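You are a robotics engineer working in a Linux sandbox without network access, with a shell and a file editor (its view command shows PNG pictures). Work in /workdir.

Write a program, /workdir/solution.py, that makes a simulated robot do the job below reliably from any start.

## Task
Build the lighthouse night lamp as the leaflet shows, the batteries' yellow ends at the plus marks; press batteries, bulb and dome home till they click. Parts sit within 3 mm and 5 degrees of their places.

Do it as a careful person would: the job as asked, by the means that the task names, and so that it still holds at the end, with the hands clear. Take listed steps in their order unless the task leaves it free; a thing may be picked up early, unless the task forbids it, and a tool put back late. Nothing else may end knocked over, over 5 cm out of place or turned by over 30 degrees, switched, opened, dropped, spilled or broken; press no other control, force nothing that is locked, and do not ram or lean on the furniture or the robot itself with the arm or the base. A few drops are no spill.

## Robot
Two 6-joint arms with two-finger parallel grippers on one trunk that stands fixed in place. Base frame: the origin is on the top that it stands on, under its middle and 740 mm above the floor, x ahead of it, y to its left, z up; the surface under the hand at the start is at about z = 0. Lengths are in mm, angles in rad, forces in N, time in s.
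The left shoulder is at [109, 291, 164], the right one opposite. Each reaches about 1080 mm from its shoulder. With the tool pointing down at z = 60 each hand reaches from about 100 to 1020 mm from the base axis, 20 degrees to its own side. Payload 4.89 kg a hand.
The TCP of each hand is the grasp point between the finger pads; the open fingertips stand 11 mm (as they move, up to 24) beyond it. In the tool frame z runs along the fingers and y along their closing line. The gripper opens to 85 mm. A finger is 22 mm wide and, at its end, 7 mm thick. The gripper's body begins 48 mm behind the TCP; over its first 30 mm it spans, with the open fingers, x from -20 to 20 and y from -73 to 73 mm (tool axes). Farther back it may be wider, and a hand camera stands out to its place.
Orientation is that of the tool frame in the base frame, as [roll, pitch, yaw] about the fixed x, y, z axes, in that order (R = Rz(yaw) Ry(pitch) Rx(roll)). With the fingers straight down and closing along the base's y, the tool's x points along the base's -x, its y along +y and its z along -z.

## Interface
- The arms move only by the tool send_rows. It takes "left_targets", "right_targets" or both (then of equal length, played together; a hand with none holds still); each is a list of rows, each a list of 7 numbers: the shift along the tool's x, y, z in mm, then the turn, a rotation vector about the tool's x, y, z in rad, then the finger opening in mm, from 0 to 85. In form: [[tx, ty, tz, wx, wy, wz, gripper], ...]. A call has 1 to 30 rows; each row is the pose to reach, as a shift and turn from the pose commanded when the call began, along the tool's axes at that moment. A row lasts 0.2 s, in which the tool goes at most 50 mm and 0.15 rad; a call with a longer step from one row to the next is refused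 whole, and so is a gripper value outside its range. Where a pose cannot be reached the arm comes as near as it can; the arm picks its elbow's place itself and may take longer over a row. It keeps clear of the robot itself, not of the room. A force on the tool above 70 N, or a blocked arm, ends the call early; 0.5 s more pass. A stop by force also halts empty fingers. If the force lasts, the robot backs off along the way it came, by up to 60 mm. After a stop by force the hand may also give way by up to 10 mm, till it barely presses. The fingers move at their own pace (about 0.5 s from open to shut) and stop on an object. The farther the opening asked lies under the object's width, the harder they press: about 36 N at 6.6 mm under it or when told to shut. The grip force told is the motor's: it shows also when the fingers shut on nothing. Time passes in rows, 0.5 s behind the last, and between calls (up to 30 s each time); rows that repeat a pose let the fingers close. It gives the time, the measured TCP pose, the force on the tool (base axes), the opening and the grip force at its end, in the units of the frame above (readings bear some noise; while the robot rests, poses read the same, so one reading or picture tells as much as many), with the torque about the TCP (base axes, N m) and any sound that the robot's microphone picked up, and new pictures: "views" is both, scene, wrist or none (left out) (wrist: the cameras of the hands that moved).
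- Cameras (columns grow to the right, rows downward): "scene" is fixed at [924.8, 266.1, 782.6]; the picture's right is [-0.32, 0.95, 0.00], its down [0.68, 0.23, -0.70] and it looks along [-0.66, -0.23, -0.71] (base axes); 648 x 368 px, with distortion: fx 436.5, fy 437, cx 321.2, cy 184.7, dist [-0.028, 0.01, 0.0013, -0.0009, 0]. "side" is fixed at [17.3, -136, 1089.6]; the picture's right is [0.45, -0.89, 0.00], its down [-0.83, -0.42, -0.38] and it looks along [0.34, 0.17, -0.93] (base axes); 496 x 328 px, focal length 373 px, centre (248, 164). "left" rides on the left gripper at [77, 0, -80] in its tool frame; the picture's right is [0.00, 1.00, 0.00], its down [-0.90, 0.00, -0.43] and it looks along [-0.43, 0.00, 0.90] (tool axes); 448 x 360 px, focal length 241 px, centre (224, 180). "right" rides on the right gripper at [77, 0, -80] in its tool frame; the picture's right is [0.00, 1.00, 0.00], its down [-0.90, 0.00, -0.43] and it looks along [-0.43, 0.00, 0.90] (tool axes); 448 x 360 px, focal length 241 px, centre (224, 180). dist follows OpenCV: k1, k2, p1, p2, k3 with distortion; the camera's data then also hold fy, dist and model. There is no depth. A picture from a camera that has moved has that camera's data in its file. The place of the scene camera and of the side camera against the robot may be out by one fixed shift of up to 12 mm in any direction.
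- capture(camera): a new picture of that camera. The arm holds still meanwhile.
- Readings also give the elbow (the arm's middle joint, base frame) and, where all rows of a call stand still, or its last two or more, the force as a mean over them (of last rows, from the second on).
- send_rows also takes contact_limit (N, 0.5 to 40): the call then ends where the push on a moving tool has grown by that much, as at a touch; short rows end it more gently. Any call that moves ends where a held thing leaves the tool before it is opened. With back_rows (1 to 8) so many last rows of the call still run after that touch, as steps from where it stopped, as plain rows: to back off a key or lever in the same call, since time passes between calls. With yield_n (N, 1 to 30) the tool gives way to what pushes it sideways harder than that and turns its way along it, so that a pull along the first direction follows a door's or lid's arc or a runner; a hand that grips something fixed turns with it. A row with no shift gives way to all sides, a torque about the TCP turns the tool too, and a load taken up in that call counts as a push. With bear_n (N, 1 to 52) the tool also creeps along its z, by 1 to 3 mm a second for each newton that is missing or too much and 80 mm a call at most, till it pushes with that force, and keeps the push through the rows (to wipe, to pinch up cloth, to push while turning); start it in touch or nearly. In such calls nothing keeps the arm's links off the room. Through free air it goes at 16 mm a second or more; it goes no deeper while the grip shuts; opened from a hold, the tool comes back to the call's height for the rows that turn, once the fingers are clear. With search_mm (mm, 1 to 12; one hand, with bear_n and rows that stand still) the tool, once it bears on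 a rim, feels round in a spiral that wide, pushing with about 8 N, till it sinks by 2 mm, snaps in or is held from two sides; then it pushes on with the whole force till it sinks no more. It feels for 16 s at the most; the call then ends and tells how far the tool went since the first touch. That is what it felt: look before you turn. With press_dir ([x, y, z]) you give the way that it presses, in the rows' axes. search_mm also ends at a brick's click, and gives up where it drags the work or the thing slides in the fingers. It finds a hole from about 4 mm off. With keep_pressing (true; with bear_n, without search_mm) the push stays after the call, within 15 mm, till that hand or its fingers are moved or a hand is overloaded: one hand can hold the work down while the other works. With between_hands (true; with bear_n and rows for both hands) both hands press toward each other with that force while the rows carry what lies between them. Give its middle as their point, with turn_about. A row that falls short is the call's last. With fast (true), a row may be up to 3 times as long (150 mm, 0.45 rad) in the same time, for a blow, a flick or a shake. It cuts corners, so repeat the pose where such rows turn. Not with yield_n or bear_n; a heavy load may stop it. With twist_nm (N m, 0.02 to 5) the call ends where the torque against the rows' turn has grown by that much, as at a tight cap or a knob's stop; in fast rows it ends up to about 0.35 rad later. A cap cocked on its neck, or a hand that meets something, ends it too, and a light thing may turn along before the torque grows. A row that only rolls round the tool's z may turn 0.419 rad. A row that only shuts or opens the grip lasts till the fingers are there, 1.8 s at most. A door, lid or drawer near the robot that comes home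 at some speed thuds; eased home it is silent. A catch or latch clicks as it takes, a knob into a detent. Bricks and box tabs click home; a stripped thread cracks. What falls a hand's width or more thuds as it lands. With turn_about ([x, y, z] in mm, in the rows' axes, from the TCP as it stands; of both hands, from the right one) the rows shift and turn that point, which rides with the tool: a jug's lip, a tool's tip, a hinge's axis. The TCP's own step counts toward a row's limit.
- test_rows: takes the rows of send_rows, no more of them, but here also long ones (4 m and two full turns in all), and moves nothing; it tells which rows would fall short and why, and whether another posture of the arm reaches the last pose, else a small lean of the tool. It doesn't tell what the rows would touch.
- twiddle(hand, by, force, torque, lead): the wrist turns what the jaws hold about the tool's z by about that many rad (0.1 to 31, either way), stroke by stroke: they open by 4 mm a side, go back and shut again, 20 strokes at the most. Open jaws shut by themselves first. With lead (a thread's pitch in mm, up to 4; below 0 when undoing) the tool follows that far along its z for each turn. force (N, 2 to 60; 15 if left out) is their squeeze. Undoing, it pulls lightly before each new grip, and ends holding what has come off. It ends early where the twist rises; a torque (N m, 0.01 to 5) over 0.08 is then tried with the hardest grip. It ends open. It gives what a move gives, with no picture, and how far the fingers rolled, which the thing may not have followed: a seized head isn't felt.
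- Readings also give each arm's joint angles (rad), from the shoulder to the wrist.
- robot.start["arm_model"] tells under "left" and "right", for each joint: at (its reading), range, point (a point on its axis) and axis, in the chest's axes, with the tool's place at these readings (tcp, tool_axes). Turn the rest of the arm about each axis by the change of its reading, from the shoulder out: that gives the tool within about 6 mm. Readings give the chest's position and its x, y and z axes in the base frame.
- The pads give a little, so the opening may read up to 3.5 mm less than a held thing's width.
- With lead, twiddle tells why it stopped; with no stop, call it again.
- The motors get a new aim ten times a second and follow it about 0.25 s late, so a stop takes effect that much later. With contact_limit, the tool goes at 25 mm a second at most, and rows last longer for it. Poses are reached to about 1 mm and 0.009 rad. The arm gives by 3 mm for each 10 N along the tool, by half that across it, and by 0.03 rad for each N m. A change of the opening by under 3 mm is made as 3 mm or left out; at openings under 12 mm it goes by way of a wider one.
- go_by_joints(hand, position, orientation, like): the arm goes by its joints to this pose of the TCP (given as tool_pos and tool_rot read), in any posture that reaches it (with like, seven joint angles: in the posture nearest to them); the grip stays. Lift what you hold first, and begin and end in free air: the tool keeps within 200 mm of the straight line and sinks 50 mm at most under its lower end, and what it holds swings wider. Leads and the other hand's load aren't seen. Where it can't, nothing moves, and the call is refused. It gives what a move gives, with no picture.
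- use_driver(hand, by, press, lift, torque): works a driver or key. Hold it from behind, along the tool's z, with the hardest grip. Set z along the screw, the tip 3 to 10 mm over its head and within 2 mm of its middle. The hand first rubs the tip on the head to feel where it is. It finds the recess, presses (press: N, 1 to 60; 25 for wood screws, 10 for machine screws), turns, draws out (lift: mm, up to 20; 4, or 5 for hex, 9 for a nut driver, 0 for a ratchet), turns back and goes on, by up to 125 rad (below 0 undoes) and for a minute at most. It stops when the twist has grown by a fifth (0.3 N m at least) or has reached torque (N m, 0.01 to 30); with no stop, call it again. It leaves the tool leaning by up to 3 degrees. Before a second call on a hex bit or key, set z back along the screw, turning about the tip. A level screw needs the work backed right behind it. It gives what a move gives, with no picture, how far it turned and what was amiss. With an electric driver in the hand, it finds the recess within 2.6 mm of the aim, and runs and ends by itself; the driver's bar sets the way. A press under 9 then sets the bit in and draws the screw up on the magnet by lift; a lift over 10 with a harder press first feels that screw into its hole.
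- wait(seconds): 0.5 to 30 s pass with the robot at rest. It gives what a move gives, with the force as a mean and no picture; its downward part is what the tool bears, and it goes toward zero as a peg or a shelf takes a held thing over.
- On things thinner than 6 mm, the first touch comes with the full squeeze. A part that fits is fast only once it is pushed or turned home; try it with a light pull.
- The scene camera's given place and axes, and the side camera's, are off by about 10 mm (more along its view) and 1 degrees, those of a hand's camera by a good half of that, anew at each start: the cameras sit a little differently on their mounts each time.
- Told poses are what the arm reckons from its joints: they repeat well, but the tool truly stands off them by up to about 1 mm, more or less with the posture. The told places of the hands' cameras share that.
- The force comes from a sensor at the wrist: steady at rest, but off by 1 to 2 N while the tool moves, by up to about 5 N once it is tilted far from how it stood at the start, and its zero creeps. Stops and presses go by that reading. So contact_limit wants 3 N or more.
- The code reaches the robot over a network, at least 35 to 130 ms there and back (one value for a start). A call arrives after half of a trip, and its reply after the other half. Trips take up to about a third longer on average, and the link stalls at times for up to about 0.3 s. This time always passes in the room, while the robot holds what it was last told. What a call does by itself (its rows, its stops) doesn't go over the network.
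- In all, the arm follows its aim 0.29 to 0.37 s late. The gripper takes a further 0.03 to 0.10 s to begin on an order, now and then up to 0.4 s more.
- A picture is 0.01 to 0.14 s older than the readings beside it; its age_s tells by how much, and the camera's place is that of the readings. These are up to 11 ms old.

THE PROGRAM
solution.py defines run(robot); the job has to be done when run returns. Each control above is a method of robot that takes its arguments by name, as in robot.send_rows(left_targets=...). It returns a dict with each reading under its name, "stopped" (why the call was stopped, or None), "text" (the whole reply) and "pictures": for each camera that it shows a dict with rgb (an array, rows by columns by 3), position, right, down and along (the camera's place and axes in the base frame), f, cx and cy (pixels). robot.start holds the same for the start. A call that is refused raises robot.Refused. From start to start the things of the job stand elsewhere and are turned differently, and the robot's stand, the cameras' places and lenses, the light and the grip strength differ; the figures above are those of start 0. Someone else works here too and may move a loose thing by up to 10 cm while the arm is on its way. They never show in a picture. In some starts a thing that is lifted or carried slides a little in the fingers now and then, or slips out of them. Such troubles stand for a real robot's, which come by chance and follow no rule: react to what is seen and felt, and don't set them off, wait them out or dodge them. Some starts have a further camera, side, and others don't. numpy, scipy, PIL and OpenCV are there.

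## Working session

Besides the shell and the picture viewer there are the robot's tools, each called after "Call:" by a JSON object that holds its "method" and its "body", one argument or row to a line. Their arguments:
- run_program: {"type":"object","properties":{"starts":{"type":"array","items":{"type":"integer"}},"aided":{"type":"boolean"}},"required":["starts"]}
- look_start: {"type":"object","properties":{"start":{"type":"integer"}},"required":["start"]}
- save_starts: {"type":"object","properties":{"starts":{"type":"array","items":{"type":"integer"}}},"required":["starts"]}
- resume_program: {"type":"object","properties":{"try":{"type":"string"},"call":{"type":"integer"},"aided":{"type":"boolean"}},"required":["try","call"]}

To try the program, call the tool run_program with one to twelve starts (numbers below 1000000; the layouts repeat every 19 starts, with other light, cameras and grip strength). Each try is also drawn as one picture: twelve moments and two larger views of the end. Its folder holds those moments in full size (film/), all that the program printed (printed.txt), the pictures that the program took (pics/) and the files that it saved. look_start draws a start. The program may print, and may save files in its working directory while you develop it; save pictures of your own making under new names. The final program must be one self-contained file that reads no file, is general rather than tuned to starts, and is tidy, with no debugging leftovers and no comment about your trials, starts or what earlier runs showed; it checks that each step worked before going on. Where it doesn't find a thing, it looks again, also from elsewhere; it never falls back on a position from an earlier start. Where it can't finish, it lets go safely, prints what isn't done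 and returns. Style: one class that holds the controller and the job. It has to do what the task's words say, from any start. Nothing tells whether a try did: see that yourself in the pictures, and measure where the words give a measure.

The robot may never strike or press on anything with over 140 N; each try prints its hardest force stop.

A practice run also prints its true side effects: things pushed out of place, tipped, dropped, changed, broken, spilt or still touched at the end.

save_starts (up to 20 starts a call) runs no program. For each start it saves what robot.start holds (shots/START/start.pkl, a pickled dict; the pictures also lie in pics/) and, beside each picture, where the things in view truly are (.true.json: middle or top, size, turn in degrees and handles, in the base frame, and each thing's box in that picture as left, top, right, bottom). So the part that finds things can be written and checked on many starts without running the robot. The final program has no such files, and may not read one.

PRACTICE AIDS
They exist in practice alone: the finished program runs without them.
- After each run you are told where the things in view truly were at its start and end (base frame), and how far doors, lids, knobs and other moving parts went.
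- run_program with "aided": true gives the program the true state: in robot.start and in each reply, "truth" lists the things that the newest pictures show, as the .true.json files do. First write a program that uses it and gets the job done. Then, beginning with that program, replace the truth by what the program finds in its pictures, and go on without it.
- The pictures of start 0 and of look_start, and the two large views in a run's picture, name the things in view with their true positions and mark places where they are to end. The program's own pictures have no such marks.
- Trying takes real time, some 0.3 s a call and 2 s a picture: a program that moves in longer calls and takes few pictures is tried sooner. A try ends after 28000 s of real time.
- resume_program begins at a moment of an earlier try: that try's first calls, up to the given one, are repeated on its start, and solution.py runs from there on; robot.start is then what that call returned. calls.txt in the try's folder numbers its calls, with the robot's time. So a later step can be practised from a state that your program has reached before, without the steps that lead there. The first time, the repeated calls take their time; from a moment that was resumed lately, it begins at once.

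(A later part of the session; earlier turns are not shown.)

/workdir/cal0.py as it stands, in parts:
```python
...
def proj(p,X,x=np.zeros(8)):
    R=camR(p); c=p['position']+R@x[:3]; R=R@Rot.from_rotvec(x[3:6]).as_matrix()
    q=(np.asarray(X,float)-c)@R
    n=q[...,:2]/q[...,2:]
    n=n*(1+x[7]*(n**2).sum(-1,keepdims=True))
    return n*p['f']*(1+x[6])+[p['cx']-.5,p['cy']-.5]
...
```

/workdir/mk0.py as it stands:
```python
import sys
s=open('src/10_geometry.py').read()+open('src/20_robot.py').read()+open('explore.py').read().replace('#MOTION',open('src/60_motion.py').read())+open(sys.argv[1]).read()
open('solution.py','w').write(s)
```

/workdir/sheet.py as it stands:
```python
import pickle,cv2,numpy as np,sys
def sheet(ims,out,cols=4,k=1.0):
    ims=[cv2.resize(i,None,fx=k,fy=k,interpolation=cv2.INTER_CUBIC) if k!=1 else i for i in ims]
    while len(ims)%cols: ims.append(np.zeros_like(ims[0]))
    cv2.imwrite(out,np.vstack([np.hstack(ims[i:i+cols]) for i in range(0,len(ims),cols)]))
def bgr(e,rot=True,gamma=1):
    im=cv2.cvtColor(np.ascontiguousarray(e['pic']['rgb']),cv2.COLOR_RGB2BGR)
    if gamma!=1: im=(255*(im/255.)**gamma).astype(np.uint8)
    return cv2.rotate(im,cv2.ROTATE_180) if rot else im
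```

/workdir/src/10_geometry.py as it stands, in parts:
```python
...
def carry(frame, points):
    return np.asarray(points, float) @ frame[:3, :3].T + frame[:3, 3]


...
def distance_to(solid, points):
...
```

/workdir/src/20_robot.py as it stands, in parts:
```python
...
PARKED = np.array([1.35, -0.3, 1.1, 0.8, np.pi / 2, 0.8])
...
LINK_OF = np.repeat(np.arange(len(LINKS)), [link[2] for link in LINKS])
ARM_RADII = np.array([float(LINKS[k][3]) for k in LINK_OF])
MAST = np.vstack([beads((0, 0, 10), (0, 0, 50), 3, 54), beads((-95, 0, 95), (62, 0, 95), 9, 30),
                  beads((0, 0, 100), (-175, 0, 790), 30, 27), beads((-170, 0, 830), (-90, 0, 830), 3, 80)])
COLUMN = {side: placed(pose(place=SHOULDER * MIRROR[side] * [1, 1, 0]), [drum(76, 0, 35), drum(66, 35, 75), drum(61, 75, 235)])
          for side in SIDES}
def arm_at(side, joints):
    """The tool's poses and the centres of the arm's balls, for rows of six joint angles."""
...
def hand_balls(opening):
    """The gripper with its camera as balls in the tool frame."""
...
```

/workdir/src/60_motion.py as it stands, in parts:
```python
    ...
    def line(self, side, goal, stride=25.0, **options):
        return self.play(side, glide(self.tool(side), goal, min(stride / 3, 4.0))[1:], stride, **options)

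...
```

Call:
{"method": "run_program", "body": {
  "starts": [1]
}}

```text
start 1: the program ran to its end; ended at 42 s after 523 calls; force stops 0; side effects: none; picture: runs/008_start1/film.png
truly, at the start (base frame, mm): keeper house middle [431.0, -190.0, 29.0], turned 44.0 degrees; house roof middle [400.0, -364.0, 32.0], turned -95.0 degrees; widest tower ring middle [415.0, 215.0, 27.0], turned -90.0 degrees; second widest tower ring middle [422.0, 393.0, 27.0], turned -160.0 degrees; second narrowest tower ring middle [487.0, 294.0, 24.0], turned -77.0 degrees; narrowest tower ring middle [320.0, 210.0, 27.0], turned -90.0 degrees; lantern gallery middle [295.0, -365.0, 20.0], turned 93.0 degrees; lantern tube middle [235.0, 310.0, 25.0], turned -90.0 degrees; poplar tree middle [167.0, 247.0, 12.0], turned -91.0 degrees; poplar tree middle [138.0, 131.0, 28.0], turned -165.0 degrees; lamp battery middle [156.0, -103.0, 7.0], turned -43.0 degrees; lamp battery middle [151.0, -157.0, 7.0], turned -21.0 degrees; lantern bulb middle [230.0, 405.0, 16.0], turned 68.0 degrees; lantern dome middle [181.0, -358.0, 20.0], turned -52.0 degrees; lighthouse leaflet middle [597.0, 33.0, 133.0], turned -91.0 degrees; lighthouse island base middle [335.0, 20.0, 26.0], turned -90.0 degrees
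truly, at the end (base frame, mm): keeper house middle [431.0, -190.0, 29.0], turned 44.0 degrees; house roof middle [400.0, -364.0, 32.0], turned -95.0 degrees; widest tower ring middle [415.0, 215.0, 27.0], turned -90.0 degrees; second widest tower ring middle [422.0, 393.0, 27.0], turned -160.0 degrees; second narrowest tower ring middle [487.0, 294.0, 24.0], turned -77.0 degrees; narrowest tower ring middle [320.0, 210.0, 27.0], turned -90.0 degrees; lantern gallery middle [295.0, -365.0, 20.0], turned 93.0 degrees; lantern tube middle [235.0, 310.0, 25.0], turned -90.0 degrees; poplar tree middle [167.0, 247.0, 12.0], turned -91.0 degrees; poplar tree middle [138.0, 131.0, 28.0], turned -165.0 degrees; lamp battery middle [156.0, -103.0, 7.0], turned -43.0 degrees; lamp battery middle [151.0, -157.0, 7.0], turned -21.0 degrees; lantern bulb middle [230.0, 405.0, 16.0], turned 68.0 degrees; lantern dome middle [181.0, -358.0, 20.0], turned -52.0 degrees; lighthouse island base middle [335.0, 20.0, 26.0], turned -90.0 degrees; lighthouse kit board middle [335.0, 20.0, 10.0], turned -90.0 degrees
```

View /workdir/v/a.png

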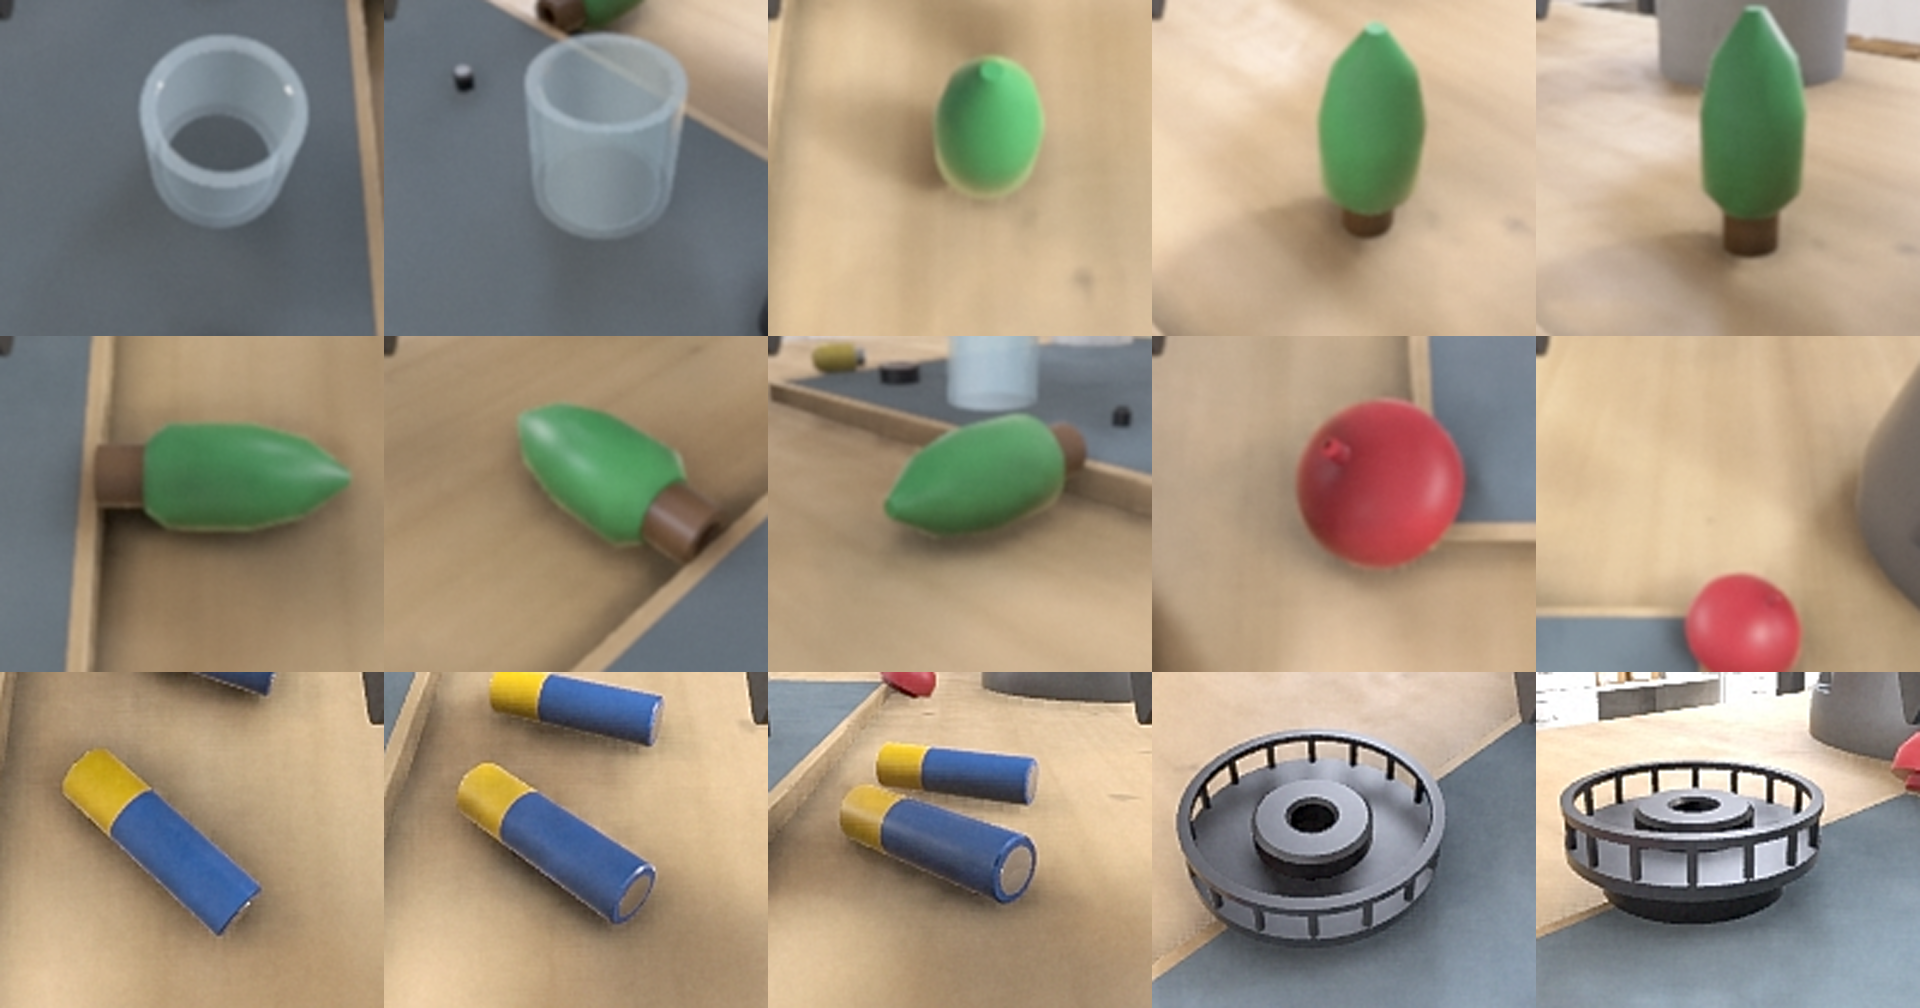

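```bash
cd /workdir; cat > tmp.py <<'E'
import pickle,re,collections
exec(open('src/10_geometry.py').read()+open('src/20_robot.py').read())
D=pickle.load(open('runs/008_start1/log.pkl','rb'))
print(collections.Counter(re.sub(r'[\d\.,]+','',re.sub(r'row [\d, to]+','',r))[:170] for Q,r in D).most_common(12))
hb=hand_balls(85)
ot,oa=arm_at('right',PARKED)
def pairs(q):
    T,a=arm_at('left',q); P=np.vstack([a[0],carry(T[0],hb[:,:3])]); R=np.r_[ARM_RADII,hb[:,3]]; lk=np.r_[LINK_OF,np.full(len(hb),7)]
    lk[-4:]=8
    d=cdist(P,P)-R-R[:,None]; o={}
    for i in range(9):
        o[f'mast-{i}']=(cdist(P[lk==i],MAST[:,:3])-MAST[:,3]-R[lk==i,None]).min()
        o[f'oth-{i}']=min((cdist(P[lk==i],oa[0])-ARM_RADII-R[lk==i,None]).min(),min((distance_to(s,P[lk==i])-R[lk==i]).min() for s in COLUMN['right']))
        if i>=3: o[f'col-{i}']=min((distance_to(s,P[lk==i])-R[lk==i]).min() for s in COLUMN['left'])
    for i,j in [(0,4),(0,5),(0,6),(0,7),(0,8),(1,5),(1,6),(1,7),(1,8),(3,7),(3,8)]: o[f'{i}-{j}']=d[lk==i][:,lk==j].min()
    return o
fail=collections.defaultdict(list); ok=collections.defaultdict(list)
for Q,r in D:
    m=re.search(r'short: row (\d+)',r); k=int(m.group(1))-1 if m else 30
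    for q in Q[:k][-3:]:
        for n,v in pairs(q).items(): ok[n].append(v)
    if m:
        o=pairs(Q[k]); n=min(o,key=o.get); why=re.search(r'\(row \d+: ([^;]*)',r).group(1)
        fail[(n,why)].append(round(o[n]))
for n in sorted(ok): 
    if min(ok[n])<45: print('ok',n,np.sort(ok[n])[[0,2,6]].round())
for n in sorted(fail): print(n,sorted(fail[n]))
E
python3 tmp.py
```

```text
[('every row is in reach', 239), ("left hand would fall short: (: the arm would meet the robot's body; short by  mm and  rad; no clear posture reaches the last pose from here; it does with the tool turned ", 101), ("left hand would fall short: (: the arm would meet the robot's body; short by  mm and  rad; no clear posture reaches the last pose from here)", 55), ('left hand would fall short: (: the arm would meet the other arm; short by  mm and  rad; no clear posture reaches the last pose from here)', 46), ('left hand would fall short: (: joint  at its end ( is at the shoulder); short by  mm and  rad; another posture of the arm reaches the last pose)', 33), ('left hand would fall short: (: the arm would meet the other arm; short by  mm and  rad; no clear posture reaches the last pose from here; it does with the tool turned by ', 20), ("left hand would fall short: (: the arm would meet the robot's body; short by  mm and  rad; another posture of the arm reaches the last pose)", 17), ('left hand would fall short: (: joint  at its end ( is at the shoulder); short by  mm and  rad; no clear posture reaches the last pose from here; it does with the tool tur', 5), ('left hand would fall short: (: the arm would meet the other arm; short by  mm and  rad; another posture of the arm reaches the last pose)', 4)]
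ok 0-5 [39. 42. 46.]
ok 0-7 [ 8.  8. 11.]
ok 0-8 [ 7. 10. 16.]
ok 1-5 [37. 37. 39.]
ok 1-7 [24. 28. 32.]
ok 1-8 [24. 25. 28.]
ok 3-7 [30. 32. 33.]
ok 3-8 [21. 22. 26.]
ok col-3 [28. 29. 30.]
ok col-4 [29. 30. 32.]
ok col-7 [-3. -2.  9.]
ok col-8 [27. 29. 35.]
ok mast-1 [13. 16. 21.]
ok mast-2 [-5. -2.  4.]
ok mast-3 [27. 33. 38.]
ok mast-4 [-11.  -9.  -7.]
ok mast-5 [-12. -11.  -9.]
ok mast-6 [-9. -6. -2.]
ok mast-7 [-32. -25. -23.]
ok mast-8 [-24. -19. -14.]
ok oth-5 [-15.   1.  11.]
ok oth-6 [-17.  -4.   2.]
ok oth-7 [-17. -11.  -3.]
ok oth-8 [-15. -11.  -6.]
('0-7', 'joint 6 at its end (1 is at the shoulder)') [31, 46]
('0-7', "the arm would meet the robot's body") [-1, -1, 2, 2, 2, 4, 6, 6, 6, 7, 9, 10, 10, 10, 11, 12, 12, 12, 12, 13, 13, 13, 13, 14, 14, 15, 15, 16, 17, 17, 18, 18, 18, 19, 20, 20, 20, 20, 21, 21, 21, 21, 21, 21, 21, 21, 22, 22, 22, 22, 22, 23, 23, 24, 24, 25, 25, 26, 27, 27, 28, 31, 33, 35, 36, 40, 43, 58, 76]
('0-8', "the arm would meet the robot's body") [2, 9, 13, 14, 14, 14, 15, 16, 16, 17, 17, 19, 21]
('1-7', "the arm would meet the robot's body") [21]
('3-7', 'joint 6 at its end (1 is at the shoulder)') [34, 80, 82, 93, 102, 102]
('col-7', "the arm would meet the robot's body") [3, 6, 11, 11, 12, 12, 14, 14, 15, 17, 17, 18, 20]
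('mast-2', 'joint 6 at its end (1 is at the shoulder)') [85]
('mast-2', 'the arm would meet the other arm') [-3, 38]
('mast-2', "the arm would meet the robot's body") [-6, 0, 3, 7, 9, 10, 14, 14, 22, 23]
('mast-4', "the arm would meet the robot's body") [-15]
('mast-5', 'joint 6 at its end (1 is at the shoulder)') [-4, 14, 20, 39, 57]
('mast-5', "the arm would meet the robot's body") [-25, -22, -20, -20, -18, -15, -15, -14, -13, -13, -13, -12, -12, -11, -11, -11, -10, -8, -7, -7, -5, 5, 19]
('mast-6', 'joint 6 at its end (1 is at the shoulder)') [38, 57]
('mast-6', "the arm would meet the robot's body") [-34, -20, -16, -14, -12, -9]
('mast-7', 'joint 6 at its end (1 is at the shoulder)') [-4, 5, 15, 25, 32, 33, 37, 38, 38, 40, 42, 42, 42, 48, 50, 61, 85, 101]
('mast-7', "the arm would meet the robot's body") [-30, -30, -27, -25, -25, -24, -23, -23, -21, -20, -18, -18, -17, -17, -16, -14, -14, -11, -8, 21]
('mast-8', "the arm would meet the robot's body") [-28, -27, -22, -17, -16, -13, -11]
('oth-5', 'the arm would meet the other arm') [-3]
('oth-6', 'joint 6 at its end (1 is at the shoulder)') [25, 49]
('oth-6', 'the arm would meet the other arm') [-26, -9, 2]
('oth-7', 'joint 6 at its end (1 is at the shoulder)') [33, 83]
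('oth-7', 'the arm would meet the other arm') [-23, -20, -17, -15, -14, -13, -12, -11, -10, -9, -8, -8, -7, -6, -5, -3, 0, 0, 1, 1, 2, 3, 3, 3, 5, 6, 6, 6, 6, 7, 7, 7, 8, 9, 9, 10, 10, 11, 13, 15, 17, 22, 32, 38, 63]
('oth-7', "the arm would meet the robot's body") [7, 11, 12, 12, 16, 17, 17, 35]
('oth-8', 'the arm would meet the other arm') [-22, -22, -17, -16, -15, -14, -11, -9, -4, -3, -1, 0, 5, 6, 7, 8, 10, 12, 12]
('oth-8', "the arm would meet the robot's body") [-1, 12]
```

```bash
cd /workdir; cat >> tmp.py <<'E'
print()
for Q,r in D:
    m=re.search(r'short: row (\d+)',r)
    if m and 'joint 6' not in r:
        k=int(m.group(1))-1
        o=pairs(Q[k]); s=sorted(o,key=o.get)[:3]
        if o[s[0]]>26: print(k,np.round(Q[k],2),[(n,round(o[n])) for n in s],np.round(arm_at('left',Q[k])[0][0,:3,3]),r[r.index('('):][:90])
for Q,r in [d for d in D if 'joint 6' in d[1]][:5]:
    k=int(re.search(r'short: row (\d+)',r).group(1))-1; print(np.round(Q[0],2),np.round(Q[k],2),r[r.index('('):][:100])
E
python3 tmp.py | sed -n '/^$/,$p'
```

```text
26 [-0.49 -0.89  2.6   1.64  1.6   2.69] [('0-7', 40), ('1-7', 50), ('mast-2', 66)] [245. 375. 130.] (row 27: the arm would meet the robot's body; short by 2.0 mm and 5.882 rad; another postu
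19 [ 0.3  -0.21  2.61  1.74  1.74  1.28] [('0-7', 26), ('col-7', 33), ('1-7', 48)] [137. 298.  41.] (row 20: the arm would meet the robot's body; short by 11.0 mm and 0.052 rad; no clear pos
20 [ 0.82 -0.85  2.29  1.13  1.58 -2.36] [('0-7', 28), ('1-7', 41), ('col-7', 46)] [ 25. 263. 234.] (row 21: the arm would meet the robot's body; short by 9.0 mm and 5.864 rad; another postu
15 [-1.96 -0.46  2.35  1.35  1.83  1.29] [('0-7', 43), ('col-7', 57), ('1-7', 74)] [ 70. 584. 169.] (row 16: the arm would meet the robot's body; short by 11.0 mm and 3.962 rad; no clear pos
27 [ 0.58 -0.63  2.57  1.64  1.41  0.9 ] [('0-7', 27), ('1-7', 36), ('0-8', 66)] [ 84. 199. 110.] (row 28: the arm would meet the robot's body; short by 4.0 mm and 0.0 rad; no clear postur
26 [-1.82 -0.86  2.52  1.61  1.81  1.33] [('0-7', 33), ('col-7', 44), ('1-7', 58)] [ 96. 590. 165.] (row 27: the arm would meet the robot's body; short by 4.0 mm and 4.538 rad; another postu
18 [-0.89 -0.2   2.5   1.66  1.36  2.23] [('0-7', 76), ('1-7', 90), ('col-3', 118)] [296. 420.  70.] (row 19: the arm would meet the robot's body; short by 2.0 mm and 2.635 rad; another postu
18 [-1.38 -0.29  2.54  1.78  1.79  1.9 ] [('0-7', 58), ('1-7', 70), ('col-7', 79)] [171. 568.  69.] (row 19: the arm would meet the robot's body; short by 7.0 mm and 3.787 rad; another postu
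14 [-1.64 -0.49  2.5   1.61  1.6   1.65] [('0-7', 36), ('1-7', 45), ('col-7', 96)] [177. 581. 111.] (row 15: the arm would meet the robot's body; short by 9.0 mm and 3.403 rad; no clear post
17 [ 1.2  -0.83  2.54  1.64  1.87 -1.97] [('0-7', 35), ('col-7', 40), ('1-7', 74)] [ 59. 251. 157.] (row 18: the arm would meet the robot's body; short by 5.0 mm and 3.334 rad; another postu
13 [ 0.24 -0.67  2.52  1.5   1.32  0.62] [('0-7', 27), ('1-7', 34), ('0-8', 65)] [137. 200. 136.] (row 14: the arm would meet the robot's body; short by 4.0 mm and 0.017 rad; no clear post
24 [ 0.87 -1.02  2.47  1.48  1.57 -2.28] [('0-7', 31), ('1-7', 44), ('col-7', 49)] [ 44. 232. 194.] (row 25: the arm would meet the robot's body; short by 5.0 mm and 6.004 rad; another postu
22 [ 1.29  0.59  1.54  2.    1.4  -1.92] [('oth-7', 38), ('oth-6', 70), ('oth-5', 85)] [  72. -241.   62.] (row 23: the arm would meet the other arm; short by 3.0 mm and 2.112 rad; another posture 
19 [ 1.17  0.59  1.83  2.84  1.07 -1.  ] [('oth-7', 35), ('mast-5', 79), ('mast-4', 96)] [  92. -297.   70.] (row 20: the arm would meet the robot's body; short by 4.0 mm and 0.035 rad; no clear post
21 [ 1.28  0.45  1.81  2.83  1.52 -1.86] [('oth-7', 32), ('mast-5', 61), ('mast-4', 76)] [ 123. -295.  146.] (row 22: the arm would meet the other arm; short by 4.0 mm and 4.241 rad; no clear posture
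21 [ 1.13  0.89  0.91  1.53  1.34 -2.11] [('oth-7', 63), ('mast-2', 68), ('mast-1', 85)] [ 204. -336.   94.] (row 22: the arm would meet the other arm; short by 4.0 mm and 2.531 rad; another posture 
24 [ 1.18  1.18  0.45  1.51  1.38 -2.02] [('mast-2', 38), ('mast-1', 45), ('oth-7', 57)] [ 221. -439.   52.] (row 25: the arm would meet the other arm; short by 5.0 mm and 3.595 rad; another posture 
[-0.   -0.53  2.22  1.66  1.59 -0.19] [ 0.78  0.13  2.3   1.79  1.93 -2.33] (row 22: joint 6 at its end (1 is at the shoulder); short by 3.0 mm and 0.925 rad; another posture o
[ 0.02 -0.54  2.22  1.67  1.57 -0.2 ] [ 1.04 -0.14  2.23  1.9   1.62 -2.19] (row 18: joint 6 at its end (1 is at the shoulder); short by 5.0 mm and 1.065 rad; no clear posture 
[ 0.06 -0.55  2.23  1.67  1.62 -0.19] [ 1.42 -0.38  2.38  1.92  2.26 -1.83] (row 16: joint 6 at its end (1 is at the shoulder); short by 3.0 mm and 1.047 rad; another posture o
[-0.15 -0.59  2.24  1.65  1.57  0.08] [-1.4  -0.83  2.47  1.59  1.62  1.81] (row 17: joint 6 at its end (1 is at the shoulder); short by 4.0 mm and 1.449 rad; another posture o
[ 0.01 -0.55  2.24  1.7   1.59 -0.18] [ 0.95 -0.21  2.52  2.39  1.9  -2.22] (row 22: joint 6 at its end (1 is at the shoulder); short by 3.0 mm and 0.89 rad; another posture of
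```

```bash
cd /workdir; cat > rect.py <<'E'
from cal0 import *
def rect(e,c,o,ex,ey,xr,yr,res,grid,gamma=.6):
    xs=np.arange(xr[0],xr[1],res); ys=np.arange(yr[1],yr[0],-res)
    X=np.array(o,float)+xs[None,:,None]*np.array(ex,float)+ys[:,None,None]*np.array(ey,float)
    uv=proj(e['pic'],X,c).astype(np.float32)
    im=cv2.remap(bgr(e,False,gamma),uv[...,0],uv[...,1],cv2.INTER_CUBIC); ov=im.copy()
    for k in range(int(np.ceil(xr[0]/grid))*grid,xr[1],grid): u=int(round((k-xr[0])/res)); cv2.line(ov,(u,0),(u,9999),(0,255,255),1); cv2.putText(im,str(k),(u+2,len(ys)-4),0,.4,(0,0,255))
    for k in range(int(np.ceil(yr[0]/grid))*grid,yr[1],grid): v=int(round((yr[1]-k)/res)); cv2.line(ov,(0,v),(9999,v),(0,255,255),1); cv2.putText(im,str(k),(2,v-2),0,.4,(0,0,255))
    return cv2.addWeighted(im,.72,ov,.28,0)
E
cat > tmp.py <<'E'
from rect import *
L=pickle.load(open('runs/004_start0/log.pkl','rb')); c=pickle.load(open('cal_s0.pkl','rb'))['right']
O=np.array([335.5,20.7,0]); ex,ey,ez=[0,-1,0],[1,0,0],[0,0,1]
a=rect(L[10],c,O+[0,0,29],ex,ey,(-135,135),(-95,95),.25,10)
b=rect(L[18],c,O+[0,0,41],ex,ey,(0,84),(-16,44),.1,5,.45)
d=rect(L[15],c,O+[-8.5,0,0],ex,ez,(0,84),(26,46),.1,5,.45)
r=np.vstack([b,d])[:760]; cv2.imwrite('v/a.png',np.hstack([a,r]))
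E
python3 tmp.py
```

```text
(no output)
```

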